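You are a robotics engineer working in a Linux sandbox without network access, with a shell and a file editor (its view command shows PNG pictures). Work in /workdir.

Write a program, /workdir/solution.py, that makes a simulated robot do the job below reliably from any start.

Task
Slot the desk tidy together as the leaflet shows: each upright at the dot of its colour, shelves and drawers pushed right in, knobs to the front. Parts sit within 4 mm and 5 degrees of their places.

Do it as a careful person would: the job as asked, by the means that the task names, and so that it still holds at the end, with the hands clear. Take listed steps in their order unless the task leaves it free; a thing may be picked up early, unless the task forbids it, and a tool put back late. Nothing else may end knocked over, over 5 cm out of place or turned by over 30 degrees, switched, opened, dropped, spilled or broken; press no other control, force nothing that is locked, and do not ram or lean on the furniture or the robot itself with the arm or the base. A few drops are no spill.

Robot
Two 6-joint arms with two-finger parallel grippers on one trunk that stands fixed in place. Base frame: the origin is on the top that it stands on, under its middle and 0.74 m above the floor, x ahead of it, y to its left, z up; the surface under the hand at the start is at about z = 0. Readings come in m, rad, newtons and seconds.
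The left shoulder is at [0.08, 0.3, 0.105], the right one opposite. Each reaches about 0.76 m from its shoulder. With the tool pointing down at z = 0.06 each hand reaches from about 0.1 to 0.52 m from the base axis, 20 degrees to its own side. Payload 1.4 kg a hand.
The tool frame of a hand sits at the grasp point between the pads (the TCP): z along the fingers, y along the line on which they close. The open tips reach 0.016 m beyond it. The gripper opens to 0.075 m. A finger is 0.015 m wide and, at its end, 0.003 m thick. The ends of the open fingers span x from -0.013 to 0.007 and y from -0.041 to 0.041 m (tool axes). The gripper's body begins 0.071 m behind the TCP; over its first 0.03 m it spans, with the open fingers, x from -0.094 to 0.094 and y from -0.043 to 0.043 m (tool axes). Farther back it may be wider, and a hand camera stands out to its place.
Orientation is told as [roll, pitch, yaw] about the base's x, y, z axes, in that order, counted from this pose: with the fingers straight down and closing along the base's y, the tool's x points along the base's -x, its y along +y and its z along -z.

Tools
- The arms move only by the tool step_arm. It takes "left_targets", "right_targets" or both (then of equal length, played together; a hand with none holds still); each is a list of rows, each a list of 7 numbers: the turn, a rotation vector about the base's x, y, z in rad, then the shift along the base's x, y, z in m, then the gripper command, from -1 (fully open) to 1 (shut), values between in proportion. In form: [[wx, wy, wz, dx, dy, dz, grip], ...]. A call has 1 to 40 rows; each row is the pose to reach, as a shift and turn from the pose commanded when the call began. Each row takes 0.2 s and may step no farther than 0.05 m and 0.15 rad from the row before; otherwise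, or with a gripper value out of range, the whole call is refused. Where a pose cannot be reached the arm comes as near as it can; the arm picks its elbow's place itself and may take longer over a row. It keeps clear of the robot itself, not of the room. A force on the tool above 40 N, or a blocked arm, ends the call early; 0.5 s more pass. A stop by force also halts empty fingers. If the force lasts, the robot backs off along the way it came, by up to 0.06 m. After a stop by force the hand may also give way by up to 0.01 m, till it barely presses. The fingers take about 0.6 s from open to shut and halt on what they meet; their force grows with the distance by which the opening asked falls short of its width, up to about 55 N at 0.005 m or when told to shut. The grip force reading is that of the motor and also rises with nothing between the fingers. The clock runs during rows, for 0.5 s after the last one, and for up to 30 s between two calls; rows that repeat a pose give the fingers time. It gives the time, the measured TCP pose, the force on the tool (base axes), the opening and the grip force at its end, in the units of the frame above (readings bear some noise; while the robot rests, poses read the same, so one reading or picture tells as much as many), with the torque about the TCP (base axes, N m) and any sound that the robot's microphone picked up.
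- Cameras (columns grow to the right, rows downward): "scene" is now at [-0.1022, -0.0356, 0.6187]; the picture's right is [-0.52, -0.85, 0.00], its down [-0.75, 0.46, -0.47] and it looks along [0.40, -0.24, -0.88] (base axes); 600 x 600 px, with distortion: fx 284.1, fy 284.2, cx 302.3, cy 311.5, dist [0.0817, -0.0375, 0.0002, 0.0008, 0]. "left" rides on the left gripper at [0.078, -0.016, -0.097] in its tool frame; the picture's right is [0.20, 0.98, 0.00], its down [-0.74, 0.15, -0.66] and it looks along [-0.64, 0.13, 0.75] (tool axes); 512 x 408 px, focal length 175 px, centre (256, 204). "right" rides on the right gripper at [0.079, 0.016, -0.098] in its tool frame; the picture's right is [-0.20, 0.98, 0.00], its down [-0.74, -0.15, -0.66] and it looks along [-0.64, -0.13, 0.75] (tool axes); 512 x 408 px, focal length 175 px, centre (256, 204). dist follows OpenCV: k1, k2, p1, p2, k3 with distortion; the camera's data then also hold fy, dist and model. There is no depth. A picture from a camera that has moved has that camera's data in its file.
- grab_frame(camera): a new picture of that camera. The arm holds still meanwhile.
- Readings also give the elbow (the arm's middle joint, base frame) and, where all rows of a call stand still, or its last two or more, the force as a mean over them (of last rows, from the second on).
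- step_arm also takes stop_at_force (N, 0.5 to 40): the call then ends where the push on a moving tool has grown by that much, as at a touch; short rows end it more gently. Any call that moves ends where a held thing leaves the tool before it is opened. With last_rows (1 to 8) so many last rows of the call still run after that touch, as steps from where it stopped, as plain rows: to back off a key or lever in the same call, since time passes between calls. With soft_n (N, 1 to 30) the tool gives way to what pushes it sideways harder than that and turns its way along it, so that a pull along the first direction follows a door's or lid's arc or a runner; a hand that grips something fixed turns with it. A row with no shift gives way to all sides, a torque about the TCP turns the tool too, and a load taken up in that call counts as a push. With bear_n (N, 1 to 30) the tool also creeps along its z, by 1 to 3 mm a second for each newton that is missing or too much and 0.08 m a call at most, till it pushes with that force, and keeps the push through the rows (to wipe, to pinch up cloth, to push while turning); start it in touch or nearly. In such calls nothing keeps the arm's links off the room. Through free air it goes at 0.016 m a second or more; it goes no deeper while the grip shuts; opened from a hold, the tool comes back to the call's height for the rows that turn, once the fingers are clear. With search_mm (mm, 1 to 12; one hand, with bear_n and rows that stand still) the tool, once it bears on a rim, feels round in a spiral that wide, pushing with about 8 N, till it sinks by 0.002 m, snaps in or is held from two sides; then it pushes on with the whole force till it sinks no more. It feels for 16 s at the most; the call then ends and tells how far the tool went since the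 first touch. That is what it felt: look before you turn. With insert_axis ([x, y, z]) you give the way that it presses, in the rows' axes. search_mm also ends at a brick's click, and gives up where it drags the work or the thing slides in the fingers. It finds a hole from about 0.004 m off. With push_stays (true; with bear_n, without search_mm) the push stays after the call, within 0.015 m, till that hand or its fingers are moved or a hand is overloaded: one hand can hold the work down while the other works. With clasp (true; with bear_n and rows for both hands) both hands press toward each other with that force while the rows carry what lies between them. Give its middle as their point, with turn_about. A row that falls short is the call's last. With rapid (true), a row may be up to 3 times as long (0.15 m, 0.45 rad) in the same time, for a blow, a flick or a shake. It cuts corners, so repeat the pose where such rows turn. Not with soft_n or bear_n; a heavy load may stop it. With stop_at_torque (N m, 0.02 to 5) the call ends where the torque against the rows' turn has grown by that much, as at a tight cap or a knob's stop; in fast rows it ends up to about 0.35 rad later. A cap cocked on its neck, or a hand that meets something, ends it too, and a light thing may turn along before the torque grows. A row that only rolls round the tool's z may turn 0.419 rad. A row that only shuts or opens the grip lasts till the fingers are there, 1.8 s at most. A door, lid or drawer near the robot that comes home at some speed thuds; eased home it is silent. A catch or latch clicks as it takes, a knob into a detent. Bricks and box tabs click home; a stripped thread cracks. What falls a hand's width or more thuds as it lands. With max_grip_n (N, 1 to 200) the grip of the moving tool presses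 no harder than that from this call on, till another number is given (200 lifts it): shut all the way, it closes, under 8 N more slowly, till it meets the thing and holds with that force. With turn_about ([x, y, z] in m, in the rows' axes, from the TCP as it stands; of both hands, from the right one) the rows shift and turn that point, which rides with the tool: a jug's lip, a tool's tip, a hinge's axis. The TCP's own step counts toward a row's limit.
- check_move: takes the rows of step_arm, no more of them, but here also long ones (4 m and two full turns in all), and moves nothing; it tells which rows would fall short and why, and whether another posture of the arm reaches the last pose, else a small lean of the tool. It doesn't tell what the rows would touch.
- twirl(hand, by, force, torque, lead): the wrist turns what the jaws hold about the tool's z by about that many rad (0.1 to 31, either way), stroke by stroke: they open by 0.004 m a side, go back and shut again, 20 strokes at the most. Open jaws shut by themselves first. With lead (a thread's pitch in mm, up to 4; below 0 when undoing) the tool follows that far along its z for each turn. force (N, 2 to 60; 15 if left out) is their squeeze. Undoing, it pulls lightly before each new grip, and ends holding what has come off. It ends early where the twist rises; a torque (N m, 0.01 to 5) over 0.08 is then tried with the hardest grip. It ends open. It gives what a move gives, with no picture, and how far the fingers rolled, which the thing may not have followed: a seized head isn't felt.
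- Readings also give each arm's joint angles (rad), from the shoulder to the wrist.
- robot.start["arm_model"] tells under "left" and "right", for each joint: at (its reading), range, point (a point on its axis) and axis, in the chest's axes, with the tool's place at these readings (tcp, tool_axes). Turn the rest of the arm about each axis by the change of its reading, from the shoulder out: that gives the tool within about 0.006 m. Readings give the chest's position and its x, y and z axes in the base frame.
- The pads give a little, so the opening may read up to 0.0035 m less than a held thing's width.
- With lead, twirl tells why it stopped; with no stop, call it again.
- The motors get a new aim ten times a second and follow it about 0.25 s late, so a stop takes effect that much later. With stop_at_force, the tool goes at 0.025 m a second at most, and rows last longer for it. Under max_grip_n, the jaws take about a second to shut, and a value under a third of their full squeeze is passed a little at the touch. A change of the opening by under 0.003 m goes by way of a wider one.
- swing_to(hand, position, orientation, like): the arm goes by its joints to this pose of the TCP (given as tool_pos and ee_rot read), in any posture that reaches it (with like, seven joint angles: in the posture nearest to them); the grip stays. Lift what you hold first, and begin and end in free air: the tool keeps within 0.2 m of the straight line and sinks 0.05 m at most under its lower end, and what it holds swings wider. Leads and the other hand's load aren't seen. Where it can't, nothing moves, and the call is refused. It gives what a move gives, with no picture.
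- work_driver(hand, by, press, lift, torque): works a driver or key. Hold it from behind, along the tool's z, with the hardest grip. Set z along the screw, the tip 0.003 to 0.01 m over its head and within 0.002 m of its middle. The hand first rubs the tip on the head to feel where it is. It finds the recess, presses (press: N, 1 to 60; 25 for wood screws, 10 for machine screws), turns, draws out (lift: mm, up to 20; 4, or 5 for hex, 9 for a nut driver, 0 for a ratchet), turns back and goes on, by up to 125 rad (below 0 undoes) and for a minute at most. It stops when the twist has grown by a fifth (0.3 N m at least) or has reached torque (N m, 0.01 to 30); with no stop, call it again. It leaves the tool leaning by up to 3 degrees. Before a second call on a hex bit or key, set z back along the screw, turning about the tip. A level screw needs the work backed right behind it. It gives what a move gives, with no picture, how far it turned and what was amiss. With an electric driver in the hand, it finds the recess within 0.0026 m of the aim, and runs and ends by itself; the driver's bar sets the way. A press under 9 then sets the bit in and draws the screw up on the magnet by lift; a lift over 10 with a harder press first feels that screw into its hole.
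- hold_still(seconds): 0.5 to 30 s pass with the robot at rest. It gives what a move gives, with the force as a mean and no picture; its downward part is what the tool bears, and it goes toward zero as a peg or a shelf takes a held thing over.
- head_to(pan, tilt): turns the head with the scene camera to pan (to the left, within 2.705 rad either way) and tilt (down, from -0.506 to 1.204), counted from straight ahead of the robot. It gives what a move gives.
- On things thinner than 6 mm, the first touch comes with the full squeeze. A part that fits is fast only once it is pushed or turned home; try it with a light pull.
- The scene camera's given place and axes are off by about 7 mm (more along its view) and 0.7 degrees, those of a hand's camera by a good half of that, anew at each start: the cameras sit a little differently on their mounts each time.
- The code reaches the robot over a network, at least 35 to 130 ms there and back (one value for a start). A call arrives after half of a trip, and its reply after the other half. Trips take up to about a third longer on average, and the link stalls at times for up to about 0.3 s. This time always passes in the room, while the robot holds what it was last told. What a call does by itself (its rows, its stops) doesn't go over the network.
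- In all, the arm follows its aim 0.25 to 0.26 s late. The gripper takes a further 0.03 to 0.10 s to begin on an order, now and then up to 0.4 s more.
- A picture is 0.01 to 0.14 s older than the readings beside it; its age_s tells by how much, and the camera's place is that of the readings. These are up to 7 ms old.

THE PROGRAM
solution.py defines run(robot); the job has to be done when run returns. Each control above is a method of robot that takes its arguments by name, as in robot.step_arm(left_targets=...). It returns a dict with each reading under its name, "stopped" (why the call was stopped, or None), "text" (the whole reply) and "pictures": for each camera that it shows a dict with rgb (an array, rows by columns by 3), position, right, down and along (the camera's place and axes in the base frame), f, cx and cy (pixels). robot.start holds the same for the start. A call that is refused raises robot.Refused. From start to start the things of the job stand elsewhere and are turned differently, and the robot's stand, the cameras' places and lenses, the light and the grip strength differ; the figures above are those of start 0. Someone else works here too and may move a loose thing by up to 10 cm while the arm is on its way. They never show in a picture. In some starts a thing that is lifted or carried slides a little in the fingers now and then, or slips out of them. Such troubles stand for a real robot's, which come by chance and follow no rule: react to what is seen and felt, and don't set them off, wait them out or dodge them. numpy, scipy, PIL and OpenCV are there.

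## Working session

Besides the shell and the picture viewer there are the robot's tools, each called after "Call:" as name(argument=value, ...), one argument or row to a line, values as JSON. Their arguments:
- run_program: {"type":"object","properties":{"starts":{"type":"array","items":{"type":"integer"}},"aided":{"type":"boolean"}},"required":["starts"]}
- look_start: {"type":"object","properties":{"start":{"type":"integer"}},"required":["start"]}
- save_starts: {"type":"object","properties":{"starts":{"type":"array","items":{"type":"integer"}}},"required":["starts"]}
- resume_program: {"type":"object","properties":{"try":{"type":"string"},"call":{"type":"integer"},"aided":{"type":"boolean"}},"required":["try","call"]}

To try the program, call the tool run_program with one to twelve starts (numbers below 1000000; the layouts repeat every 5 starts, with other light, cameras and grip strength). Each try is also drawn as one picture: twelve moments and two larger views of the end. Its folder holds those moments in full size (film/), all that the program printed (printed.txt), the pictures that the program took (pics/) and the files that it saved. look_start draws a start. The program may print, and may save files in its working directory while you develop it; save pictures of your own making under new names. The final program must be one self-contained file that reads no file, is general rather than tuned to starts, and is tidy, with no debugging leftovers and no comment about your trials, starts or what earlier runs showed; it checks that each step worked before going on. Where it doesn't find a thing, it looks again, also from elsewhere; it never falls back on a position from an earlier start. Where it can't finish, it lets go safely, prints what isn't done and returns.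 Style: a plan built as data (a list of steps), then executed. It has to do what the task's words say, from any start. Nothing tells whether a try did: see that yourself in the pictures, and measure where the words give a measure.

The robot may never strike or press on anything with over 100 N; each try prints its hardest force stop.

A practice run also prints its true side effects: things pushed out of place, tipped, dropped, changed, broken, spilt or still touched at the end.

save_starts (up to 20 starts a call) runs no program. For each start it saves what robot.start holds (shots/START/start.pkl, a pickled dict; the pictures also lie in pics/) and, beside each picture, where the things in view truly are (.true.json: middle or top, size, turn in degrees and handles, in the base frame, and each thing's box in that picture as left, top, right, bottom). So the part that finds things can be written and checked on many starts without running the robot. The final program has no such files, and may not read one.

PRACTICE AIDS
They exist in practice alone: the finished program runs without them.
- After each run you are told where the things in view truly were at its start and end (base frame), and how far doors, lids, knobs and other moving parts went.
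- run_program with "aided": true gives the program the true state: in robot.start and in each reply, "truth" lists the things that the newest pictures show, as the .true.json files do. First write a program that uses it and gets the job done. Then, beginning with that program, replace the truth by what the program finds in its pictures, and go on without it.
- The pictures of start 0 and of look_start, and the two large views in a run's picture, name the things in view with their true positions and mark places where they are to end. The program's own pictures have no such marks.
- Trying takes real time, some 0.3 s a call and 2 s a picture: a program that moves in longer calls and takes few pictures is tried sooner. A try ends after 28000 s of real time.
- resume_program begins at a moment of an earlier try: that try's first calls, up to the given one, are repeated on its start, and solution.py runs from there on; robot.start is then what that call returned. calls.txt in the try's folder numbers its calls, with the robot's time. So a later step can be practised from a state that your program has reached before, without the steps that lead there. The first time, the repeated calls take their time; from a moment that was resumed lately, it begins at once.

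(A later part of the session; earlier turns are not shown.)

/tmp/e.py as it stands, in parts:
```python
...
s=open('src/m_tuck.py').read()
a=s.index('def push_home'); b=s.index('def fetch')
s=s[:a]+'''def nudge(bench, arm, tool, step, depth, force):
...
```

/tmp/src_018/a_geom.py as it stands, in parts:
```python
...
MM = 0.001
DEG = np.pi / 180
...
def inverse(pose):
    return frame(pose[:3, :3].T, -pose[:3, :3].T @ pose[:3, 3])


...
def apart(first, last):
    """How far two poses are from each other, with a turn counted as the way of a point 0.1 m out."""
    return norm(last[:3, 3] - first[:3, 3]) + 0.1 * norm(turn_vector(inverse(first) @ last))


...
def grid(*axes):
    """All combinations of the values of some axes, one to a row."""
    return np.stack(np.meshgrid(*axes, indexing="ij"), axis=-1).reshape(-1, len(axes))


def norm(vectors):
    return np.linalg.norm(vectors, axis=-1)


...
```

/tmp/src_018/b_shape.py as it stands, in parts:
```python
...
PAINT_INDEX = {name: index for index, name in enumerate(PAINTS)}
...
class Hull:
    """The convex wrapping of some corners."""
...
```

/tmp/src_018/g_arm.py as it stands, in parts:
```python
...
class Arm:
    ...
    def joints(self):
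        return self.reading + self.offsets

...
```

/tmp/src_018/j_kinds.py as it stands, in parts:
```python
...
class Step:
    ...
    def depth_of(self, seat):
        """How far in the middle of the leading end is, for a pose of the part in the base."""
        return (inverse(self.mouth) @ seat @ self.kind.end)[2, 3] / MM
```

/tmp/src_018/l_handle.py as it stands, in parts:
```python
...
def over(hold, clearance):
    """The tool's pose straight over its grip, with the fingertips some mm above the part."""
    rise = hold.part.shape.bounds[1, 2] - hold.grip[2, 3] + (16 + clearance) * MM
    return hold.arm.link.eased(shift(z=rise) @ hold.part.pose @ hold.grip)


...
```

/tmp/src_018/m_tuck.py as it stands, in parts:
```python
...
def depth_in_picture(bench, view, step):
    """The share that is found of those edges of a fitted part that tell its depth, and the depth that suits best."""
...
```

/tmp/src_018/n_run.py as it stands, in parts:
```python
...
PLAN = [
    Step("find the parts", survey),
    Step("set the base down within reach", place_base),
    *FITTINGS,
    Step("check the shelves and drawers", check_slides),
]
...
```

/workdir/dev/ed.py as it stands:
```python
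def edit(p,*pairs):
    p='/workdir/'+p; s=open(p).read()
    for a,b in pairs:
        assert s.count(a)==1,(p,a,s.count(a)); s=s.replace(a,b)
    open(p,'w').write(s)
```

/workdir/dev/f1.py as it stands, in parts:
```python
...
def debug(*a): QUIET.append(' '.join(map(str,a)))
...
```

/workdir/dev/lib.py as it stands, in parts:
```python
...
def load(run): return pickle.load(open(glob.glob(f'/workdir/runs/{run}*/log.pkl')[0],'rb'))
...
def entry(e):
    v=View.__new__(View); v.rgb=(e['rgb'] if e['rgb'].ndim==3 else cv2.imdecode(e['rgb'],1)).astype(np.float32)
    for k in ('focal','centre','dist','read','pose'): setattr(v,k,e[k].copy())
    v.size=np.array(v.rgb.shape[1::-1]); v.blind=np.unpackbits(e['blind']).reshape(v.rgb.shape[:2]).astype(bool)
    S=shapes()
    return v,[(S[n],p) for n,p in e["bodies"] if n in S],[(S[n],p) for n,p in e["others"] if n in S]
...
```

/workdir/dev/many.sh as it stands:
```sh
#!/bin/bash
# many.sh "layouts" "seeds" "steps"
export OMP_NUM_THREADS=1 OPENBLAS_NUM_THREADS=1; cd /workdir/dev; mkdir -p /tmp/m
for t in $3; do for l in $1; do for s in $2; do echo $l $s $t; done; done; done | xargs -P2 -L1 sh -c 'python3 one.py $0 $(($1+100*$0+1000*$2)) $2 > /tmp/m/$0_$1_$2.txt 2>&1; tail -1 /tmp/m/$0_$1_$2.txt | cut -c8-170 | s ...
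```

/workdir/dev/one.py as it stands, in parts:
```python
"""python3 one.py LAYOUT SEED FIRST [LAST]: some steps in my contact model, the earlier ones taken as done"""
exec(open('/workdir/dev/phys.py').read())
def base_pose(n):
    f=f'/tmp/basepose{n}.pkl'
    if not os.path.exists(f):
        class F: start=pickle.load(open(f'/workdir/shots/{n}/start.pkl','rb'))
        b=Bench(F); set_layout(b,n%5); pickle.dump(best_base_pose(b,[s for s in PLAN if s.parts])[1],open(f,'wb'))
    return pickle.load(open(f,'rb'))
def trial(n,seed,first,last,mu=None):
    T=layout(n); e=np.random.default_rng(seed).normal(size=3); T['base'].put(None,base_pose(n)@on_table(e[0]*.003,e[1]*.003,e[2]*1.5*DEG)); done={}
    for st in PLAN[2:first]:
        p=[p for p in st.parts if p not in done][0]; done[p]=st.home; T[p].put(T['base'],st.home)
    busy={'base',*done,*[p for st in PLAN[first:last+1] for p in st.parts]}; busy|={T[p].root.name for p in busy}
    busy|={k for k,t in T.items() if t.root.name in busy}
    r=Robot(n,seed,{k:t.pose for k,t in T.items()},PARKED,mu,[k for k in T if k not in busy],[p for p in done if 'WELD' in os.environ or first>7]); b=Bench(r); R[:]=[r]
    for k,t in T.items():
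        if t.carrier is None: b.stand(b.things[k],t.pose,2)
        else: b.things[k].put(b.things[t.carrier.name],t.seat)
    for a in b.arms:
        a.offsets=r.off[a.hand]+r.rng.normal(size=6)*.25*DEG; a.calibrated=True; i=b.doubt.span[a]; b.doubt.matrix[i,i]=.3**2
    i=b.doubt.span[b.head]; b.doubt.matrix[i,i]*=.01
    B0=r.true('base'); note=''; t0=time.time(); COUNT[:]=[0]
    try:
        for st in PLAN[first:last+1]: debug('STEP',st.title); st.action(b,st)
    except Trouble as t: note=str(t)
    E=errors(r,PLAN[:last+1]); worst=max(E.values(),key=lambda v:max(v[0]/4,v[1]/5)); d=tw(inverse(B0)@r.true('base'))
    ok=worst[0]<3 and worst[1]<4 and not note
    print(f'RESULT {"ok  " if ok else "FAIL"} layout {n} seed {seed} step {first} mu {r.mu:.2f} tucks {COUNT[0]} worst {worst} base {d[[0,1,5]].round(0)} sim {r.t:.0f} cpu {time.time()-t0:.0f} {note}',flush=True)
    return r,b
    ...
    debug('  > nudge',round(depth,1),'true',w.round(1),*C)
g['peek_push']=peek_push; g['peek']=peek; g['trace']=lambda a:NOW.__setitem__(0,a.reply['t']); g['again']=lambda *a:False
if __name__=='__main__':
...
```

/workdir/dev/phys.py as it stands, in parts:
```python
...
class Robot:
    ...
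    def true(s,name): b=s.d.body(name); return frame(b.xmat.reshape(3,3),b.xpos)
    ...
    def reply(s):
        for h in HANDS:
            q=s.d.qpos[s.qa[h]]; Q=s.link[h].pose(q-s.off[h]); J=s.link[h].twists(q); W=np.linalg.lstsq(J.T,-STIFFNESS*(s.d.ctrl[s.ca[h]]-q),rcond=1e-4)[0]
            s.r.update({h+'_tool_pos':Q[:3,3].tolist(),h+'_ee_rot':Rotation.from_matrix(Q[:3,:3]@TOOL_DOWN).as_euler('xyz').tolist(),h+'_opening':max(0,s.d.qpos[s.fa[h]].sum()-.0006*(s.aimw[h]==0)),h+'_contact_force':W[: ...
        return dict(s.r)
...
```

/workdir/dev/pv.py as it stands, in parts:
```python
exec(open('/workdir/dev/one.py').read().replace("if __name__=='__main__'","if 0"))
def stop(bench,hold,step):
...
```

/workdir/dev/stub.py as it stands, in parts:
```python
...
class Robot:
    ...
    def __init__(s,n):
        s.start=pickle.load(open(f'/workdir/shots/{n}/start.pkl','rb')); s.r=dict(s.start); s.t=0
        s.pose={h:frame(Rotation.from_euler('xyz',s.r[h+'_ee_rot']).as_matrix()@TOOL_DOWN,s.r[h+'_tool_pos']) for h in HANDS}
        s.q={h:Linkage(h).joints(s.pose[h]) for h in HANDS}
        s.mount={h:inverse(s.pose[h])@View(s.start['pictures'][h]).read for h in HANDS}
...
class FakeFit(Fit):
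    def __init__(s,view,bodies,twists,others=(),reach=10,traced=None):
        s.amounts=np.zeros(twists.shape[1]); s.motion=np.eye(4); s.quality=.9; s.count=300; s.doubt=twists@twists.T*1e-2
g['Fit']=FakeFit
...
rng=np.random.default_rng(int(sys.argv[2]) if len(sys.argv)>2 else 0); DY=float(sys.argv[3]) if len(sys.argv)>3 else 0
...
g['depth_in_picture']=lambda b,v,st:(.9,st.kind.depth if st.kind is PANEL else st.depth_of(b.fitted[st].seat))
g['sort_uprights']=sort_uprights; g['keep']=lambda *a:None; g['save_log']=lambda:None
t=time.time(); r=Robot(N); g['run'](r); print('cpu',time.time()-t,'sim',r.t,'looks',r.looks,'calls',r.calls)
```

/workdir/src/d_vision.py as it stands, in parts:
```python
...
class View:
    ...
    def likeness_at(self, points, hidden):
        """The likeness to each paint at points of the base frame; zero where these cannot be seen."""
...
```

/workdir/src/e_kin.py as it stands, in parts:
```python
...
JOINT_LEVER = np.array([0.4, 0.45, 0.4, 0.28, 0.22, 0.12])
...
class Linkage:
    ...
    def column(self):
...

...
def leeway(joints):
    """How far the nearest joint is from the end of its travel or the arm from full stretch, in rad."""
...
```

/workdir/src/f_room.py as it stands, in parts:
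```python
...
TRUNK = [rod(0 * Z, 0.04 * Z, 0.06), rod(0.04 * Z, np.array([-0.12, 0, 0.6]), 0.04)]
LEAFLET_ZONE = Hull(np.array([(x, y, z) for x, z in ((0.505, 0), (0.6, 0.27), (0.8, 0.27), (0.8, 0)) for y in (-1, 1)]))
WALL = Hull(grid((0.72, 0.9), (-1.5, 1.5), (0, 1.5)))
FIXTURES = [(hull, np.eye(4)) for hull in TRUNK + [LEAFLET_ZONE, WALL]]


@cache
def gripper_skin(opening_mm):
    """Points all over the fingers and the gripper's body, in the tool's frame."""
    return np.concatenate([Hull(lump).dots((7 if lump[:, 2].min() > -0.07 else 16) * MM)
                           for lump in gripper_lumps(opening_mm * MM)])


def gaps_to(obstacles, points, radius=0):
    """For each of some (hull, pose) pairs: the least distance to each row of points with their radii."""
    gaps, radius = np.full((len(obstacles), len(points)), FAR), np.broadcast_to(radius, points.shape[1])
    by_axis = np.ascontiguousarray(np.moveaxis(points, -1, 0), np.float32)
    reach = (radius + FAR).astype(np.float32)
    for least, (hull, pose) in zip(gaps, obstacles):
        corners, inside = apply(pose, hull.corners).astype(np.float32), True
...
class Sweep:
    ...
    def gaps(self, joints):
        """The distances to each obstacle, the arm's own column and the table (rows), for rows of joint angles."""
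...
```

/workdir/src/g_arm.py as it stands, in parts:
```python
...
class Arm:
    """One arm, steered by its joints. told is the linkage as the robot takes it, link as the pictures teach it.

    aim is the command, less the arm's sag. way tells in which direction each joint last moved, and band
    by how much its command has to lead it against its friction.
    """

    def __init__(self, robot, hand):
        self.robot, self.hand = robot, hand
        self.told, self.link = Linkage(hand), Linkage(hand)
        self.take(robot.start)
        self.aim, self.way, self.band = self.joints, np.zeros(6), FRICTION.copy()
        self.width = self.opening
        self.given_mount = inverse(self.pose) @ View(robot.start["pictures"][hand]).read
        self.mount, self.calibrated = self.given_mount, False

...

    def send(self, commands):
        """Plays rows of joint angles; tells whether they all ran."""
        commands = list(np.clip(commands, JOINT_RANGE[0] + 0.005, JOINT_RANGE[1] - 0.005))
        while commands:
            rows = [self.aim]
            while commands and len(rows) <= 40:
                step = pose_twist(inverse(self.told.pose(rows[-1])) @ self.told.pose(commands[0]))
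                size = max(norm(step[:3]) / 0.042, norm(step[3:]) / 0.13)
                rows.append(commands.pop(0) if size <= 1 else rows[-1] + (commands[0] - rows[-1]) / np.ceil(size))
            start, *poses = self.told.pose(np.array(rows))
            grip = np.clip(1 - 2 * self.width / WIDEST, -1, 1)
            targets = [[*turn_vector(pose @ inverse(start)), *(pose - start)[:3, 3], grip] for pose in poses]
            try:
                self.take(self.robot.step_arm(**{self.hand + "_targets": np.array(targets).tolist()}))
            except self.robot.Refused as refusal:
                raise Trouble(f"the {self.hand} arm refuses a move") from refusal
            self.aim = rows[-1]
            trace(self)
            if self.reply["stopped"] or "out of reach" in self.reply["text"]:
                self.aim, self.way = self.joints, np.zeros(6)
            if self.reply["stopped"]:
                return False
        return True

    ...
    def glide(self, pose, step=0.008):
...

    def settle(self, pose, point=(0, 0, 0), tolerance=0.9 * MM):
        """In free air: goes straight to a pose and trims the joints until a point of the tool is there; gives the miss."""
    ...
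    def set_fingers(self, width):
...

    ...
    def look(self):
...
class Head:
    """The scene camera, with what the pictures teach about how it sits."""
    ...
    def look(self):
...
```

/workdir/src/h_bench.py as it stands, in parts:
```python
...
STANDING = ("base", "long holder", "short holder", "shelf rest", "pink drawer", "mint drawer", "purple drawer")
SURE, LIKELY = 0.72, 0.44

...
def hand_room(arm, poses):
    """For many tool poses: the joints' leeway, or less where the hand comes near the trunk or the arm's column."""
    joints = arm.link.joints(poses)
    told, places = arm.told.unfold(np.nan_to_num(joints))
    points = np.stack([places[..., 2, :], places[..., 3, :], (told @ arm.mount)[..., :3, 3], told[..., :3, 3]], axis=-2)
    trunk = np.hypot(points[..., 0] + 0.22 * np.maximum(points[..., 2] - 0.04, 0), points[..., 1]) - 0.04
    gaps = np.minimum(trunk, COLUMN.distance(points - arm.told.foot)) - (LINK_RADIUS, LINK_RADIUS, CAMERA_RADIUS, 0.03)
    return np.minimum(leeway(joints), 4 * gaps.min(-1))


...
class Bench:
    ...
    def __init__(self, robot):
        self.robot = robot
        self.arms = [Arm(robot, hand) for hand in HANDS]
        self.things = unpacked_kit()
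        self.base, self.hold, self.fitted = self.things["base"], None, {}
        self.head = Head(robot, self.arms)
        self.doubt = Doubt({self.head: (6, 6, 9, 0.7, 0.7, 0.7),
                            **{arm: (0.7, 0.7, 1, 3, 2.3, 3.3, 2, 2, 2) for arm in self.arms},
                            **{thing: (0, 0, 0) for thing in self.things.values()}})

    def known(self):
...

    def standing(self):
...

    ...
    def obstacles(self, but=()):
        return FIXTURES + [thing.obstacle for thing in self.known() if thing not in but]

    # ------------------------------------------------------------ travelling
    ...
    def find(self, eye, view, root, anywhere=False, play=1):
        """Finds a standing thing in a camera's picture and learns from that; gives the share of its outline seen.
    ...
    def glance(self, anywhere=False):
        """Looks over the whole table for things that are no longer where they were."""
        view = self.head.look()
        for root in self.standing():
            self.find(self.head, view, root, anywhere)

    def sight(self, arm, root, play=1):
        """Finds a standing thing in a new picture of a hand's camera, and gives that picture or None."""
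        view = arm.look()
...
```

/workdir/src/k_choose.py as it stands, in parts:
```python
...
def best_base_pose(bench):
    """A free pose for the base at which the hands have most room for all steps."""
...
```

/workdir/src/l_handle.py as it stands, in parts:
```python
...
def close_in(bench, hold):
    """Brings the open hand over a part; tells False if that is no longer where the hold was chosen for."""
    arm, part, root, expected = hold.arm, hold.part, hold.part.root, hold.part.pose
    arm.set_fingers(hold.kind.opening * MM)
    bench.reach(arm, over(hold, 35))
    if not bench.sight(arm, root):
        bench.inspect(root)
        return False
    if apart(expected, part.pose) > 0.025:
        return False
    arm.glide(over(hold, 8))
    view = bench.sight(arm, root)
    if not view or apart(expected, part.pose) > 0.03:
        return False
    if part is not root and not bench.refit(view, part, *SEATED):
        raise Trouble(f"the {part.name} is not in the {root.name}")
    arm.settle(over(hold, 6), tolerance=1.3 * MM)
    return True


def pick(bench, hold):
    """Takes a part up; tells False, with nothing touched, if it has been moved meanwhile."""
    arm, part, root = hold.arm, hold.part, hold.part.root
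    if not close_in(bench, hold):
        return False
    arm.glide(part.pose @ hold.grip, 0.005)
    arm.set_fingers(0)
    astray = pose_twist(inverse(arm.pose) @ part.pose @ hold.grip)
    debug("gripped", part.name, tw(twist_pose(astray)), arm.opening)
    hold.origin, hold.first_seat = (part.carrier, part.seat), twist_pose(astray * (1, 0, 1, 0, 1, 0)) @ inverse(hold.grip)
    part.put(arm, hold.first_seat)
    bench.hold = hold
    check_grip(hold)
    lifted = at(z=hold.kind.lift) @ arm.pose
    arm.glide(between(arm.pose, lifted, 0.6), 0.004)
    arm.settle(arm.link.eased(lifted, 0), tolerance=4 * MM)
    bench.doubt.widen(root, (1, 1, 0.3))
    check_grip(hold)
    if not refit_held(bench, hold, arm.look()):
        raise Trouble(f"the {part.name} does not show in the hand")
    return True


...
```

```bash
cd /workdir; for k in "short holder" "long holder" "shelf rest" "base" "drawer"; do echo "== $k"; grep -hE " find (left|right) .*$k " runs/018_start1[1-3]/debug.txt | sed -E "s/.*$k ([0-9.]+) .*/\1/" | python3 -c "
import sys,numpy as np
q=np.array([float(l) for l in sys.stdin]); print(len(q), np.percentile(q,[0,2,5,10,25,50,75]).round(2), np.sort(q)[:12])"; done; for n in 12 13 14 20; do python3 dev/f1.py 018_start$n 3 | grep -E "png|bearing|offsets" | cut -c1-150; done
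```

```text
== short holder
40 [0.09 0.1  0.13 0.14 0.46 0.52 0.63] [0.09 0.1  0.13 0.14 0.14 0.18 0.25 0.26 0.37 0.45 0.46 0.47]
== long holder
18 [0.77 0.78 0.79 0.79 0.8  0.83 0.87] [0.77 0.79 0.79 0.8  0.8  0.82 0.82 0.83 0.83 0.83 0.84 0.85]
== shelf rest
42 [0.72 0.74 0.75 0.81 0.84 0.87 0.9 ] [0.72 0.74 0.75 0.81 0.81 0.82 0.82 0.82 0.83 0.83 0.84 0.85]
== base
402 [0.05 0.15 0.48 0.52 0.57 0.64 0.71] [0.05 0.06 0.07 0.07 0.1  0.12 0.13 0.14 0.15 0.22 0.32 0.32]
== drawer
33 [0.57 0.6  0.64 0.67 0.74 0.81 0.89] [0.57 0.62 0.66 0.67 0.69 0.7  0.72 0.72 0.74 0.75 0.75 0.75]
013_right.png short holder True 2.7 s
     bearing right [-0.47  0.39 -0.64  4.31 -0.77 -2.19]
       offsets [-0.33 -0.06 -0.98  3.51  0.62 -2.97] place [ 201.16 -139.58  -86.8 ] seen [-0.58  0.45  0.81  0.02  0.09 -0.03]
018_left.png base True 0.5 s
     bearing left [ 0.31  0.36  0.43  0.71 -2.   -0.4 ]
       offsets [ 0.67  0.06  0.31 -0.74  0.64 -1.68] place [245.61  88.17 -83.73] seen [ 0.13  0.06  0.41 -0.   -0.01  0.05]
024_left.png base True 0.7 s
     bearing left [ 0.93  1.04  1.34 -2.14 -1.92 -1.4 ]
       offsets [ 1.14  0.82  1.32 -2.77  0.23 -1.39] place [241.16  89.42 -83.59] seen [ 0.21  0.13  0.34  0.03 -0.05  0.02]
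013_right.png short holder True 2.7 s
     bearing right [ 0.1  -0.22  0.86  1.76 -1.03 -0.2 ]
       offsets [ 0.27 -0.22  0.65  1.06 -0.45 -0.7 ] place [ 238.6  -117.58  -72.74] seen [-0.25  0.13 -0.14 -0.03  0.02 -0.  ]
018_left.png base True 0.7 s
     bearing left [-0.2   0.21  0.65  0.06  0.32 -0.3 ]
       offsets [-0.05  0.17  0.59 -0.6   1.26 -0.08] place [248.04 110.57 -90.76] seen [ 0.04  0.04  0.07  0.   -0.01  0.01]
022_left.png base True 0.7 s
     bearing left [-0.38  1.23  0.19 -1.29  0.8  -1.01]
       offsets [-0.38  1.    0.17 -1.27  0.95 -0.49] place [244.34 112.31 -90.6 ] seen [ 0.07  0.1   0.2   0.03 -0.02 -0.  ]
013_right.png short holder True 2.6 s
     bearing right [ 0.7   0.01 -0.11  0.67  1.21  0.6 ]
       offsets [ 0.86 -0.36 -0.37  0.54  2.02 -0.49] place [ 143.29 -128.83  -68.39] seen [-0.92  1.22  1.5   0.15  0.2  -0.06]
018_left.png base True 0.6 s
     bearing left [ 1.5  -0.15  1.32  0.    0.75 -1.72]
       offsets [ 1.36 -0.1   1.33  0.06  0.98 -0.89] place [ 252.47  108.36 -112.22] seen [-0.02  0.03  0.1   0.02 -0.    0.  ]
022_left.png base True 0.6 s
     bearing left [ 0.05  0.24  1.18  2.93 -0.54 -1.26]
       offsets [ 0.4   0.1   0.97 -0.16  0.52 -2.36] place [ 257.64  102.62 -112.5 ] seen [0.12 0.2  0.22 0.02 0.02 0.04]
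028_left.png shelf rest True 0.4 s
     bearing left [ 0.06 -0.85  0.58  1.94  1.27  1.09]
       offsets [ 0.16 -0.97  0.47  1.7   1.15  1.54] place [173.6   -8.37 -65.62] seen [ 0.   -0.08 -0.21 -0.06  0.02 -0.02]
032_right.png base False 1.2 s
     bearing right [0. 0. 0. 0. 0. 0.]
036_right.png base True 0.6 s
     bearing right [-0.18 -0.69  0.43  0.86 -2.9  -2.49]
       offsets [-0.41 -0.21  0.36  0.25 -1.06 -2.06] place [ 256.96 -307.58  -95.22] seen [ 0.1  -0.1  -0.03 -0.01  0.   -0.  ]
```

```bash
cd /workdir; grep -E " find (left|right) (base|short holder) 0\.(2|3|4)[0-9]? " runs/018_start*/debug.txt | sed 's/runs.018_//; s/.debug.txt//; s/\[ */[/g; s/  */ /g' | cut -c1-120; grep -c "locate" runs/018_start*/debug.txt
```

```text
start11: 178.6 find right short holder 0.25 1103 [-16.81 11.36 13.05 3.13 1.72 -0.28]
start11: 184.2 find right short holder 0.47 1221 [-7.91 0.26 2.1 2.03 1.49 -0.55]
start11: 187.3 find right short holder 0.46 1278 [-1.02 -3.44 -0.11 0.55 0.35 -0.49]
start11: 206.0 find right base 0.32 734 [-16.04 -6.99 -3.48 -0.26 0.18 -2.45]
start11: 228.1 find right base 0.32 725 [-16.74 -6.15 -3.26 -0.19 0.3 -2.03]
start11: 306.9 find right short holder 0.47 997 [3.29 -2.85 -1.79 -0.76 -0.59 0.24]
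start11: 309.8 find right short holder 0.47 1082 [3.24 -2.51 -1.43 -0.63 -0.61 0.2 ]
start11: 415.1 find right short holder 0.45 590 [1.87 -3.84 -0.64 -0.56 -0.32 0.08]
start11: 582.5 find right short holder 0.26 332 [-15.33 4.37 -1.22 -0.12 -0.02 0.46]
start11: 585.3 find right short holder 0.37 427 [-16.91 -2.71 -0.66 -0.08 0.14 2.05]
start11: 639.7 find right base 0.46 1048 [-1.25 -1.52 0.55 -0.21 0.22 0.05]
start11: 651.1 find right base 0.48 1269 [0.55 -0.5 -0.08 0.03 0. 0.08]
start11: 818.2 find left base 0.47 756 [1.24 0.78 -0.2 0.21 -0.06 0.56]
start11: 962.3 find right base 0.22 1197 [-12.49 -9.16 -4.39 -0.66 0.27 0.01]
start11:1057.0 find right base 0.32 1189 [-9.02 -15.29 -4.03 -0.39 -0.34 -2.84]
start11:1245.5 find right base 0.48 1069 [0.69 -0.88 -0.9 -0.24 -0.35 -0.21]
start11:1464.8 find right base 0.49 1373 [0.4 0.27 -0.32 -0.18 -0.16 0.18]
start11:1644.4 find right base 0.47 994 [-0.38 0.52 0.2 0.08 0.22 0.12]
start11:1829.2 find right base 0.49 1206 [0.12 2.68 0.03 0.18 -0.12 -0.42]
start11:2302.5 find right base 0.46 1341 [-0.19 -0.67 0.13 -0.04 0.28 -0.35]
start11:2430.2 find right base 0.49 1513 [-1.7 -0.83 -0.46 -0.49 -0.12 0.12]
start11:2435.4 find right base 0.48 1570 [-2.79 -1. 0.11 -0.24 0.23 0.05]
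start12: 794.2 find left base 0.47 841 [0.92 -1.54 0.04 -0.67 -1.33 -0.14]
start12:1660.3 find right base 0.46 966 [0.63 1.06 0.1 0.27 0.3 -0.14]
start13: 735.8 find left base 0.48 745 [0.64 -1.86 -0.09 -0.9 -0.62 -0.02]
runs/018_start11/debug.txt:140
runs/018_start12/debug.txt:32
runs/018_start13/debug.txt:25
runs/018_start14/debug.txt:50
runs/018_start20/debug.txt:24
```

```bash
cd /workdir; ls shots/3 shots/3/pics; python3 - <<'EOF'
import json,glob
for n in (0,20,6,11,2,3,4):
    seen={}
    for f in glob.glob(f'/workdir/shots/{n}/pics/*.true.json'):
        d=json.load(open(f)); 
        L=d if isinstance(d,list) else d.get('things',d)
        for t in L: seen[t['name']]=t
    print(n,{k:(v.get('centre'),v.get('turn',v.get('turn_deg')),v.get('size')) for k,v in seen.items() if 'leaflet' in k or 'base' in k}, [k for k in seen] if n==3 else '')
    if n==3: print(seen['desk tidy leaflet'])
EOF
```

```text
shots/3:
pics
start.pkl

shots/3/pics:
000_left.json
000_left.png
000_left.true.json
000_right.json
000_right.png
000_right.true.json
000_scene.json
000_scene.png
000_scene.true.json
0 {'desk tidy base': ([0.257, -0.309, 0.01], None, [0.222, 0.116, 0.02])} 
20 {'desk tidy base': ([0.257, -0.309, 0.01], None, [0.222, 0.116, 0.02])} 
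6 {'desk tidy base': ([0.297, 0.102, 0.01], None, [0.222, 0.116, 0.02])} 
11 {'desk tidy base': ([0.297, 0.102, 0.01], None, [0.222, 0.116, 0.02])} 
2 {'desk tidy base': ([0.248, 0.089, 0.01], None, [0.222, 0.116, 0.02])} 
3 {'desk tidy base': ([0.247, 0.114, 0.01], None, [0.222, 0.116, 0.02])} ['desk tidy base', 'red-dot upright', 'yellow-dot upright', 'green-dot upright', 'blue-dot upright', 'back board', 'panda rail', 'lemon panel', 'small shelf board', 'pink mini drawer', 'green mini drawer', 'purple mini drawer', 'long board holder', 'shelf rest']Traceback (most recent call last):
  File "<stdin>", line 9, in <module>
KeyError: 'desk tidy leaflet'
```

View /workdir/runs/018_start14/pics/010_scene.png

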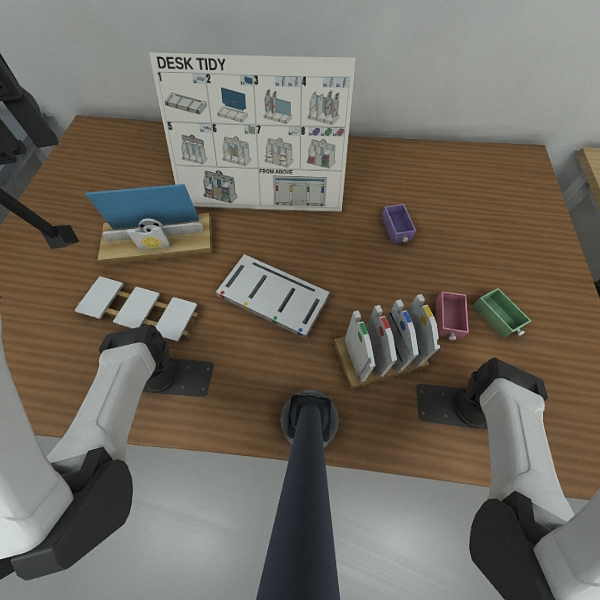

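```bash
cd /workdir; grep -hE "NOTE" runs/018_start*/debug.txt | cut -c1-330 | head -20; grep -E "TROUBLE|STEP|carry|settle|gripped|grip " runs/018_start20/debug.txt | head -20 | cut -c1-170; grep -hE "  settle" runs/018_start1[1-3]/debug.txt | awk '{print $NF}' | sort -n | tail -30 | tr '\n' ' '
```

```text
1906.8 NOTE None ['right hand out of reach, approached as far as the arm can: row 3 (row 3: the arm would meet the other arm; short by 0.015 m and 0.017 rad)', "right joints allow a turn about the tool's z of: [0.0, -0.175]"]
  91.3 NOTE None ["right hand out of reach, approached as far as the arm can: row 3 (row 3: the arm would meet the robot's body; short by 0.007 m and 0.0 rad)", "right joints allow a turn about the tool's z of: [2.094, 0.0]"]
  92.3 NOTE None ["right hand out of reach, approached as far as the arm can: row 1 (row 1: the arm would meet the robot's body; short by 0.011 m and 0.0 rad)", "right joints allow a turn about the tool's z of: [2.094, 0.0]"]
  93.1 NOTE None ["right hand out of reach, approached as far as the arm can: row 1 (row 1: the arm would meet the robot's body; short by 0.011 m and 0.017 rad)", "right joints allow a turn about the tool's z of: [2.094, 0.0]"]
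  93.9 NOTE None ["right hand out of reach, approached as far as the arm can: row 1 (row 1: the arm would meet the robot's body; short by 0.01 m and 0.017 rad)", "right joints allow a turn about the tool's z of: [2.094, 0.0]"]
  94.7 NOTE None ["right hand out of reach, approached as far as the arm can: row 1 (row 1: the arm would meet the robot's body; short by 0.009 m and 0.017 rad)", "right joints allow a turn about the tool's z of: [2.094, 0.0]"]
  95.5 NOTE None ["right hand out of reach, approached as far as the arm can: row 1 (row 1: the arm would meet the robot's body; short by 0.01 m and 0.017 rad)", "right joints allow a turn about the tool's z of: [2.094, 0.0]"]
 125.1 NOTE None ["right hand out of reach, approached as far as the arm can: row 3 (row 3: the arm would meet the robot's body; short by 0.01 m and 0.017 rad)", "right joints allow a turn about the tool's z of: [2.094, 0.0]"]
 126.0 NOTE None ["right hand out of reach, approached as far as the arm can: row 1 (row 1: the arm would meet the robot's body; short by 0.012 m and 0.017 rad)", "right joints allow a turn about the tool's z of: [2.094, 0.0]"]
 126.8 NOTE None ["right hand out of reach, approached as far as the arm can: row 1 (row 1: the arm would meet the robot's body; short by 0.012 m and 0.017 rad)", "right joints allow a turn about the tool's z of: [2.094, 0.0]"]
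 127.6 NOTE None ["right hand out of reach, approached as far as the arm can: row 1 (row 1: the arm would meet the robot's body; short by 0.013 m and 0.017 rad)", "right joints allow a turn about the tool's z of: [2.094, 0.0]"]
 128.4 NOTE None ["right hand out of reach, approached as far as the arm can: row 1 (row 1: the arm would meet the robot's body; short by 0.011 m and 0.017 rad)", "right joints allow a turn about the tool's z of: [2.094, 0.0]"]
 129.2 NOTE None ["right hand out of reach, approached as far as the arm can: row 1 (row 1: the arm would meet the robot's body; short by 0.011 m and 0.017 rad)", "right joints allow a turn about the tool's z of: [2.094, 0.0]"]
 159.1 NOTE None ["right hand out of reach, approached as far as the arm can: row 3 (row 3: the arm would meet the robot's body; short by 0.009 m and 0.0 rad)", "right joints allow a turn about the tool's z of: [2.094, 0.0]"]
 160.2 NOTE None ["right hand out of reach, approached as far as the arm can: row 1 (row 1: the arm would meet the robot's body; short by 0.012 m and 0.017 rad)", "right joints allow a turn about the tool's z of: [2.094, 0.0]"]
 160.9 NOTE None ["right hand out of reach, approached as far as the arm can: row 1 (row 1: the arm would meet the robot's body; short by 0.012 m and 0.017 rad)", "right joints allow a turn about the tool's z of: [2.094, 0.0]"]
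 161.7 NOTE None ["right hand out of reach, approached as far as the arm can: row 1 (row 1: the arm would meet the robot's body; short by 0.012 m and 0.017 rad)", "right joints allow a turn about the tool's z of: [2.094, 0.0]"]
 162.5 NOTE None ["right hand out of reach, approached as far as the arm can: row 1 (row 1: the arm would meet the robot's body; short by 0.013 m and 0.017 rad)", "right joints allow a turn about the tool's z of: [2.094, 0.0]"]
 163.3 NOTE None ["right hand out of reach, approached as far as the arm can: row 1 (row 1: the arm would meet the robot's body; short by 0.01 m and 0.017 rad)", "right joints allow a turn about the tool's z of: [2.094, 0.0]"]
   0.0 STEP 0 find the parts 
  81.0 STEP 1 set the base down within reach 
  81.0 carry right 0.05 [325.   175.49   0.     0.     0.   -60.  ]
  92.3   settle [  0.61  -1.39  56.59 -62.41  -1.21  -3.95] [0. 0. 0. 0. 0. 0.] 13.53
  93.1   settle [  0.06  -0.99  55.98 -62.23  -1.42  -4.46] [0. 0. 0. 0. 0. 0.] 13.42
  93.9   settle [  0.06  -1.08  55.62 -61.78  -1.42  -4.46] [0. 0. 0. 0. 0. 0.] 13.32
  94.7   settle [  0.08  -0.69  55.02 -61.57  -1.41  -4.44] [0. 0. 0. 0. 0. 0.] 13.21
  97.0 gripped base [11.51  0.12 27.46 -0.09 -0.7  -0.26] 0.0
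  97.0 grip 0.0
  97.0 TROUBLE the base is not between the fingers
 115.6 carry right 0.04 [325.   174.71   0.     0.     0.   -60.  ]
 126.0   settle [ -4.69   8.1   68.7  -81.99  -6.15   2.16] [0. 0. 0. 0. 0. 0.] 17.77
 126.8   settle [ -4.67   8.49  68.1  -81.78  -6.15   2.18] [0. 0. 0. 0. 0. 0.] 17.67
 127.6   settle [ -4.65   8.89  67.5  -81.58  -6.14   2.2 ] [0. 0. 0. 0. 0. 0.] 17.57
 128.4   settle [ -4.65   8.89  67.5  -81.58  -6.14   2.2 ] [0. 0. 0. 0. 0. 0.] 17.57
 130.8 gripped base [13.32  0.8  32.75 -0.38 -0.29  0.38] 0.0
 130.8 grip 0.0
 130.8 TROUBLE the base is not between the fingers
 149.4 carry right 0.04 [325.   174.46   0.     0.     0.   -60.  ]
 160.2   settle [  1.36   7.55  66.7  -78.93   0.49   3.05] [0. 0. 0. 0. 0. 0.] 17.23
5.02 5.06 5.11 5.56 5.61 5.62 5.9 5.92 5.93 6.3 6.39 6.55 6.85 6.86 6.91 6.96 7.0 7.26 7.29 7.53 8.19 8.75 8.81 9.19 12.0 13.03 13.59 13.78 14.87 16.69 
```

```bash
cd /workdir; grep -hE "gripped" runs/018_start1[1-4]/debug.txt runs/017*/debug.txt | sed -E 's/.*gripped ([a-z0-9 ]+) \[(.*)\] (.*)/\1;\2;\3/' | python3 -c "
import sys,numpy as np
R=[l.strip().split(';') for l in sys.stdin]; A=np.array([[float(x) for x in r[1].split()] for r in R]); n=np.linalg.norm(A[:,:3],axis=1)
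print(len(A),np.percentile(n,[50,90,99]).round(1))
for i in np.argsort(-n)[:8]: print(R[i])"; grep -n "STEP 14" -A400 runs/018_start11/debug.txt | grep -E "== tuck|  > |hold |held" | sed 's/\[ */[/g; s/ *\]/]/g; s/  */ /g' | cut -c1-150 | head -70
```

```text
70 [1.1 2.3 4.2]
['back board', ' 1.12  0.69  4.3   0.58 -0.07  0.25', '0.0053']
['red upright', '-3.06  0.51 -2.61  0.03 -0.41  0.29', '0.0083']
['pink drawer', '-1.3   2.67 -1.41 -0.51 -0.1   0.22', '0.0482']
['panda rail', ' 2.2  -0.23  1.96  0.35 -0.01 -0.64', '0.0053']
['yellow upright', ' 1.59 -0.8   2.22 -0.05  0.55  0.44', '0.0083']
['pink drawer', '-2.27  0.53 -1.09  0.13 -0.17  0.32', '0.0481']
['blue upright', ' 1.26  0.34  2.15 -0.09  0.59 -0.18', '0.0083']
['purple drawer', ' 1.86  1.24  0.02 -0.32  0.43 -0.03', '0.0481']
2167-1839.3 hold push in the purple drawer purple drawer right 0 56 0.25
2178-1855.7 held purple drawer 0.7 193 [0.23 0.11 0.06 -0.12 1.17 -0.67]
2179-1855.7 held purple drawer 0.72 191 [0.02 0.13 0.27 -0.11 1.7 -0.72]
2189-1863.0 held purple drawer 0.63 193 [0.1 0.13 0.23 -0.2 1.69 -0.84]
2190-1863.0 held purple drawer 0.61 194 [0.21 0.07 -0.08 -0.03 1.55 -0.55]
2191-1863.0 == tuck purple drawer 0 [1 1 1]
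2201-1866.2 held purple drawer 0.63 193 [-0.06 0.13 0.36 -0.26 1.93 -0.94]
2202-1866.2 held purple drawer 0.63 192 [-0.14 0.15 0.4 -0.07 1.97 -0.68]
2215-1872.2 held purple drawer 0.61 193 [-0.2 0.21 0.43 -0.22 2.04 -0.98]
2216-1872.2 held purple drawer 0.61 194 [-0.16 0.21 0.35 0.01 1.99 -0.7]
2217-1872.2 held purple drawer 0.62 192 [-0.2 0.21 0.38 -0.01 2.04 -0.85]
2221-1877.2 > hover [-2.13 -5.25 -5.71 5. 4.88 -0.22] F [-0.2 -0.1 2.1] seen 
2222-1878.9 > touch [-2.19 -6.96 2.19 5.28 4.75 -0.26] F [1.3 1.9 -2.3] seen 
2223-1882.4 > slide [5.21 3.6 -3.18 3.87 4.43 0.45] F [0.1 -1.4 -0.6] seen 
2224-1884.4 > untilt [9.54 2.9 -1.79 4.5 1.28 1.05] F [2.1 1.4 -1.4] seen 
2225-1886.8 > sink [7.73 2.06 1.24 5.36 1.18 0.78] F [1.3 1.8 -3.4] seen 
2226-1889.1 > sink [8.12 5.04 1.43 4.65 1.2 0.75] F [1. 1.2 -3.4] seen 
2227-1891.6 == tuck purple drawer 1 [-1 1 1]
2238-1894.0 held purple drawer 0.62 190 [-0.25 0.3 0.3 -0.06 2.13 -0.58]
2239-1894.0 held purple drawer 0.61 191 [-0.1 0.26 0.22 0.15 2.11 -0.24]
2252-1899.8 held purple drawer 0.62 191 [-0.21 0.28 0.31 0.09 2.22 -0.43]
2253-1899.8 held purple drawer 0.63 192 [-0.05 0.21 0.25 0.14 2.18 -0.34]
2258-1905.7 > hover [-1.1 -5.04 -6.93 4.9 5.04 0.07] F [1.5 -0.2 2.6] seen 
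2259-1907.5 > touch [-2.12 -6.89 1.22 5.14 4.79 0.23] F [-0.6 1.1 -4.1] seen 
2260-1911.0 > slide [3.13 1.85 -0.03 4.51 4.39 0.27] F [-0.5 -1.8 -0.] seen 
2261-1912.9 > untilt [5.78 2.48 1.49 4.62 1.11 0.28] F [0.1 0.9 -1.7] seen 
2262-1915.3 > sink [4.56 4.37 1.12 4.44 0.98 0.41] F [-0.2 -0.7 -1.9] seen 
2263-1917.7 > sink [4.6 3.76 1.6 4.55 0.97 0.39] F [0.3 -0.7 -1.4] seen 
2264-1920.2 == tuck purple drawer 2 [1 1 1]
2274-1921.5 held purple drawer 0.6 193 [-0.2 0.13 0.48 -0.22 2.16 -0.63]
2275-1921.5 held purple drawer 0.6 193 [0.05 0.06 0.29 -0.14 2.08 -0.54]
2276-1921.5 held purple drawer 0.6 193 [-0.1 0.1 0.37 -0.3 2.12 -0.6]
2287-1925.7 held purple drawer 0.61 193 [-0.19 0.13 0.42 -0.31 2.12 -0.89]
2288-1925.7 held purple drawer 0.62 194 [-0.04 0.11 0.31 -0.13 2.07 -0.69]
2289-1925.7 held purple drawer 0.62 193 [-0.14 0.14 0.36 -0.21 2.08 -0.74]
2294-1931.7 > hover [-0.81 -5.58 -6.04 4.85 5.04 0.23] F [1. 1.9 -2.1] seen 
2295-1933.5 > touch [-2.52 -2.85 -1.4 4.58 5.11 -0.16] F [0.4 1.9 -2.7] seen 
2296-1937.0 > slide [7.42 9.24 -5.1 3.11 4.4 0.66] F [-1. -1. -0.6] seen 
2297-1939.5 == tuck purple drawer 3 [-1 1 1]
2307-1941.3 held purple drawer 0.62 190 [-0.29 0.24 0.36 -0.26 2.15 -0.54]
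2308-1941.3 held purple drawer 0.61 190 [-0.19 0.23 0.28 -0.01 2.09 -0.22]
2318-1944.3 held purple drawer 0.63 191 [-0.29 0.27 0.36 -0.12 2.15 -0.46]
2319-1944.3 held purple drawer 0.63 190 [-0.17 0.25 0.3 0.07 2.16 -0.2]
2322-1948.2 > hover [-2.03 -3.73 -5.32 4.72 5.09 -0.17] F [-3.3 1.5 -1.7] seen 
2323-1950.0 > touch [-0.84 -3.57 0.85 4.87 5.03 0.13] F [-1.7 1. -2.4] seen 
2324-1953.5 > slide [5.86 4.78 -0.47 4.22 4.37 0.44] F [0.1 -1.2 0.3] seen 
2325-1955.5 > untilt [11.24 5.99 1.38 4.87 1.01 0.44] F [-0.9 1.7 -2.5] seen 
2326-1957.8 > sink [10.43 8.67 0.98 4.33 0.94 0.48] F [-0.2 0.1 -2.2] seen 
2327-1960.2 > sink [9.76 9.86 1.14 4.33 0.97 0.54] F [-1.3 0.3 -3.5] seen 
2328-1962.7 == tuck purple drawer 4 [1 1 1]
2339-1965.0 held purple drawer 0.64 192 [-0.21 0.19 0.39 -0.27 2.17 -0.6]
2340-1965.0 held purple drawer 0.63 193 [0.09 0.09 0.23 -0.12 2.1 -0.5]
2351-1969.4 held purple drawer 0.63 193 [-0.31 0.18 0.41 -0.35 2.14 -0.85]
2352-1969.4 held purple drawer 0.62 194 [-0.09 0.16 0.26 -0.03 2.08 -0.57]
2357-1975.7 > hover [-3.54 -2.71 -6.81 4.76 5.22 0.07] F [-0.3 -0.1 2.3] seen 
2358-1977.4 > touch [-2.55 -2.59 0.98 4.85 5.33 -0.03] F [0.6 1.7 -3.6] seen 
2359-1981.0 > slide [5.87 3.86 -1.05 4.11 4.55 0.37] F [-1.2 -0.3 0.9] seen 
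2360-1982.9 > untilt [12.84 6.24 -0.28 4.09 1.26 0.87] F [2.1 1.1 -3.5] seen 
2361-1985.3 > sink [10.86 5.64 1.64 4.63 1.17 0.9] F [1.4 0.6 -3.8] seen 
2362-1987.7 > sink [11.08 8.21 1.38 4.21 1.21 1.02] F [1.4 0.1 -4.7] seen 
2363-1990.2 == tuck purple drawer 5 [-1 1 1]
2373-1991.8 held purple drawer 0.64 190 [-0.27 0.25 0.31 -0.21 2.16 -0.53]
2374-1991.8 held purple drawer 0.63 191 [-0.12 0.23 0.23 0.05 2.08 -0.16]
2385-1996.1 held purple drawer 0.61 190 [-0.29 0.29 0.3 -0.09 2.21 -0.35]
2386-1996.1 held purple drawer 0.62 192 [0.05 0.19 0.08 0.17 2.13 -0.17]
2387-1996.1 held purple drawer 0.62 192 [0.08 0.17 0.08 0.23 2.14 -0.35]
2389-1999.5 > hover [-2.26 -6.03 -6.09 4.93 5.09 -0.12] F [-1.6 1.9 -2.4] seen 
2390-2001.2 > touch [-0.01 -4.27 0.54 4.71 4.97 0.12] F [-1. 1.3 -2.8] seen 
2391-2004.8 > slide [5.69 4.28 -0.11 4.32 4.46 0.56] F [-0.5 -0.9 -0.4] seen 
2392-2006.7 > untilt [11.35 7.04 1.71 4.36 0.95 0.56] F [-0.3 0.5 -3.4] seen grep: runs/017*/debug.txt: No such file or directory
```

```bash
cd /workdir; cat > dev/p_tmp.py <<'EOF'
from ed import edit
edit('src/f_room.py',
('''LEAFLET_ZONE = Hull(np.array([(x, y, z) for x, z in ((0.505, 0), (0.6, 0.27), (0.8, 0.27), (0.8, 0)) for y in (-1, 1)]))
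WALL = Hull(grid((0.72, 0.9), (-1.5, 1.5), (0, 1.5)))
FIXTURES = [(hull, np.eye(4)) for hull in TRUNK + [LEAFLET_ZONE, WALL]]
''','''WALL = Hull(grid((0.72, 0.9), (-1.5, 1.5), (0, 1.5)))
LEAFLET_PROFILE = ((0.505, 0), (0.6, 0.27), (0.8, 0.27), (0.8, 0))


def leaflet_zone(right, left):
    """The room that the leaflet would take along a stretch of the table's back."""
    return Hull(np.array([(x, y, z) for x, z in LEAFLET_PROFILE for y in (right, left)]))


def leaflet_zones(view):
    """The zones at the table's back where a picture does not show bare wood."""
    ys = np.arange(-1, 1, 0.02)
    wood = view.likeness_at(grid(np.arange(0.55, 0.68, 0.02), ys, [0.0]), view.blind)[:, PAINT_INDEX["table"]]
    covered = np.sort(wood.reshape(-1, len(ys)), axis=0)[-2] < 0.5
    ends = np.flatnonzero(np.diff(np.r_[0, covered, 0])).reshape(-1, 2)
    return [leaflet_zone(ys[first] - 0.05, ys[last - 1] + 0.05) for first, last in ends]
'''))
edit('src/g_arm.py',
('''    by how much its command has to lead it against its friction.
''','''    by how much its command has to lead it against its friction. shunned lists postures that did not work.
'''),
('''        self.width = self.opening
        self.given''','''        self.width, self.shunned = self.opening, np.empty((0, 6))
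        self.given'''),
('''    def send(self, commands):''','''    def shun(self, joints):
        self.shunned = np.vstack([self.shunned, joints])

    def send(self, commands):'''),
('''            if self.reply["stopped"] or "out of reach" in self.reply["text"]:
''','''            if self.reply["stopped"] or "out of reach" in self.reply["text"]:
                self.shun(self.aim)
'''))
edit('src/h_bench.py',
('SURE, LIKELY = 0.72, 0.44','SURE, LIKELY = 0.72, 0.41'),
('''    """For many tool poses: the joints' leeway, or less where the hand comes near the trunk or the arm's column."""''',
'''    """For many tool poses: the joints' leeway, or less near the trunk, the arm's column and shunned postures."""'''),
('''    return np.minimum(leeway(joints), 4 * gaps.min(-1))
''','''    shunned = np.any(norm((joints[..., None, :] - arm.shunned) * JOINT_LEVER) < 0.025, axis=-1)
    return np.minimum(np.minimum(leeway(joints), 4 * gaps.min(-1)), np.where(shunned, -0.015, 1))
'''),
('''        self.head = Head(robot, self.arms)
''','''        self.head, self.zones = Head(robot, self.arms), [leaflet_zone(-1, 1)]
'''),
('''        return FIXTURES + [thing.obstacle for thing in self.known() if thing not in but]
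''','''        fixtures = [(hull, np.eye(4)) for hull in (*TRUNK, WALL, *self.zones)]
        return fixtures + [thing.obstacle for thing in self.known() if thing not in but]
'''),
('''        view = self.head.look()
        for root in self.standing():
            self.find(self.head, view, root, anywhere)
''','''        view = self.head.look()
        for root in self.standing():
            self.find(self.head, view, root, anywhere)
        self.zones = leaflet_zones(view)
        debug("zones", [zone.bounds[:, 1].round(2) for zone in self.zones])
'''))
edit('src/l_handle.py',
('''    arm.settle(over(hold, 6), tolerance=1.3 * MM)
    return True
''','''    if arm.settle(over(hold, 6), tolerance=1.3 * MM) < 5 * MM:
        arm.glide(part.pose @ hold.grip, 0.005)
        if apart(arm.pose, part.pose @ hold.grip) < 10 * MM:
            return True
        arm.glide(over(hold, 8))
    arm.shun(arm.link.joints(part.pose @ hold.grip))
    return False
'''),
('''"""Brings the open hand over a part; tells False if that is no longer where the hold was chosen for."""''','''"""Brings the open fingers round a part; tells False if that has been moved or the hand cannot get there."""'''),
('''    """Takes a part up; tells False, with nothing touched, if it has been moved meanwhile."""''','''    """Takes a part up; tells False, with nothing touched, if the hold has to be chosen anew."""'''),
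('''    arm.glide(part.pose @ hold.grip, 0.005)
    arm.set_fingers(0)
''','''    arm.set_fingers(0)
'''))
EOF
python3 dev/p_tmp.py; cat > dev/f2.py <<'EOF'
exec(open('/workdir/dev/lib.py').read())
for run in ('018_start20','018_start11','018_start12','018_start13','018_start14'):
    seen=set(); k=0
    for e in load(run):
        if e['tag']=='find' and e['dist'].any() and e['t'] not in seen:
            seen.add(e['t']); k+=1
            if k%3!=1: continue
            v,B,O=entry(e); print(run,round(e['t']),[z.bounds[:,1].round(2) for z in leaflet_zones(v)])
EOF
python3 dev/f2.py
```

```text
018_start20 18 [array([-1.05, -0.63]), array([-0.67, -0.13]), array([0.37, 1.03])]
018_start20 105 [array([-1.05, -0.61]), array([-0.67, -0.13]), array([0.35, 1.03])]
018_start11 19 [array([-1.05, -0.65]), array([-0.71, -0.55]), array([-0.25,  0.31]), array([0.69, 1.03])]
018_start11 217 [array([-1.05, -0.67]), array([-0.73, -0.57]), array([-0.25,  0.29]), array([0.73, 1.03])]
018_start11 444 [array([-1.05, -0.67]), array([-0.73, -0.57]), array([-0.25,  0.29]), array([0.73, 1.03])]
018_start11 750 [array([-1.05, -0.67]), array([-0.73, -0.57]), array([-0.25,  0.29]), array([0.75, 1.03])]
018_start11 1284 [array([-1.05, -0.69]), array([-0.75, -0.59]), array([-0.27,  0.29]), array([0.69, 1.03])]
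018_start11 1839 [array([-1.05, -0.59]), array([-0.29,  0.27]), array([0.69, 1.03])]
018_start12 19 [array([-1.05, -0.55]), array([-0.29,  0.25]), array([0.71, 1.03])]
018_start12 283 [array([-1.05, -0.67]), array([-0.73, -0.57]), array([-0.29,  0.25]), array([0.75, 1.03])]
018_start12 680 [array([-1.05, -0.67]), array([-0.73, -0.57]), array([-0.29,  0.25]), array([0.73, 1.03])]
018_start12 988 [array([-1.05, -0.67]), array([-0.73, -0.57]), array([-0.29,  0.25]), array([0.73, 1.03])]
018_start12 1510 [array([-1.05, -0.67]), array([-0.73, -0.57]), array([-0.29,  0.25]), array([0.73, 1.03])]
018_start13 19 [array([-1.05, -0.55]), array([-0.17,  0.37]), array([0.71, 1.03])]
018_start13 271 [array([-1.05, -0.55]), array([-0.17,  0.35]), array([0.75, 1.03])]
018_start13 604 [array([-1.05, -0.55]), array([-0.17,  0.35]), array([0.75, 1.03])]
018_start13 956 [array([-1.05, -0.55]), array([-0.17,  0.35]), array([0.71, 1.03])]
018_start13 1581 [array([-1.05, -0.55]), array([-0.17,  0.35]), array([0.73, 1.03])]
018_start14 19 [array([-1.05, -0.57]), array([-0.09,  0.47]), array([0.71, 1.03])]
018_start14 248 [array([-1.05, -0.55]), array([-0.07,  0.47]), array([0.75, 1.03])]
018_start14 656 [array([-1.05, -0.55]), array([-0.07,  0.47]), array([0.75, 1.03])]
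018_start14 972 [array([-1.05, -0.55]), array([-0.07,  0.47]), array([0.73, 1.03])]
018_start14 1529 [array([-1.05, -0.55]), array([-0.07,  0.47]), array([0.75, 1.03])]
018_start14 1810 [array([-1.05, -0.55]), array([-0.07,  0.47]), array([0.75, 1.03])]
```

```bash
cd /workdir; rm -f /tmp/basepose*.pkl; cat > dev/p_tmp.py <<'EOF'
from ed import edit
edit('dev/one.py',
("pickle.dump(best_base_pose(b,[s for s in PLAN if s.parts])[1],open(f,'wb'))","pickle.dump(best_base_pose(b),open(f,'wb'))"),
("""        a.offsets=r.off[a.hand]+r.rng.normal(size=6)*.25*DEG; a.calibrated=True; i=b.doubt.span[a]; b.doubt.matrix[i,i]=.3**2
""","""        a.link.offsets=r.off[a.hand]+r.rng.normal(size=6)*.25*DEG; a.calibrated=True; i=b.doubt.span[a]; b.doubt.matrix[i,i]=.3**2
    for st in PLAN[2:first]: b.fitted[st]=b.things[[p for p in done if done[p] is st.home][0]]
"""),
("g['peek_push']=peek_push;","""def depth_in_picture(b,view,st):
    p=b.fitted[st]; return .8,st.depth_of(inverse(view.world['base'])@view.world[p.name])+np.random.default_rng(view.noise).normal()*.5
g['depth_in_picture']=depth_in_picture; g['leaflet_zones']=lambda v:[leaflet_zone(-1,1)]
if os.environ.get('VAR'): exec(open(os.environ['VAR']).read(),g)
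g['peek_push']=peek_push;"""))
edit('dev/phys.py',("def __init__(s,view,bodies,twists,others=(),reach=10,traced=None):\n        shape","def __init__(s,view,bodies,twists,others=(),reach=10,traced=None):\n        shape"),
("g['sort_uprights']=sort_uprights;","g['likely_bearing']=lambda v,G,t:np.zeros(t.shape[1]); g['sort_uprights']=sort_uprights;"))
edit('dev/stub.py',("g['sort_uprights']=sort_uprights;","g['likely_bearing']=lambda v,G,t:np.zeros(t.shape[1]); g['leaflet_zones']=lambda v:[leaflet_zone(-1,1)]; g['sort_uprights']=sort_uprights;"))
EOF
python3 dev/p_tmp.py; time dev/many.sh "6 2" "1 2 3" "14"
```

```text
ok layout 6 seed 14602 step 14 mu 0.78 tucks 1 worst (0.7, 0.3) base [0. 0. 0.] sim 96 cpu 7 
ok layout 6 seed 14601 step 14 mu 0.61 tucks 1 worst (1.0, 0.2) base [0. 0. 0.] sim 92 cpu 8 
ok layout 6 seed 14603 step 14 mu 0.39 tucks 1 worst (0.7, 0.3) base [0. -0. 0.] sim 105 cpu 9 
ok layout 2 seed 14201 step 14 mu 0.60 tucks 1 worst (0.8, 0.3) base [0. 0. 0.] sim 105 cpu 9 
ok layout 2 seed 14202 step 14 mu 0.55 tucks 1 worst (1.0, 0.1) base [0. 0. 0.] sim 100 cpu 9 
ok layout 2 seed 14203 step 14 mu 0.49 tucks 1 worst (0.4, 0.6) base [0. -0. 0.] sim 110 cpu 9 
real	0m37.995s
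user	1m7.189s
sys	0m1.346s
```

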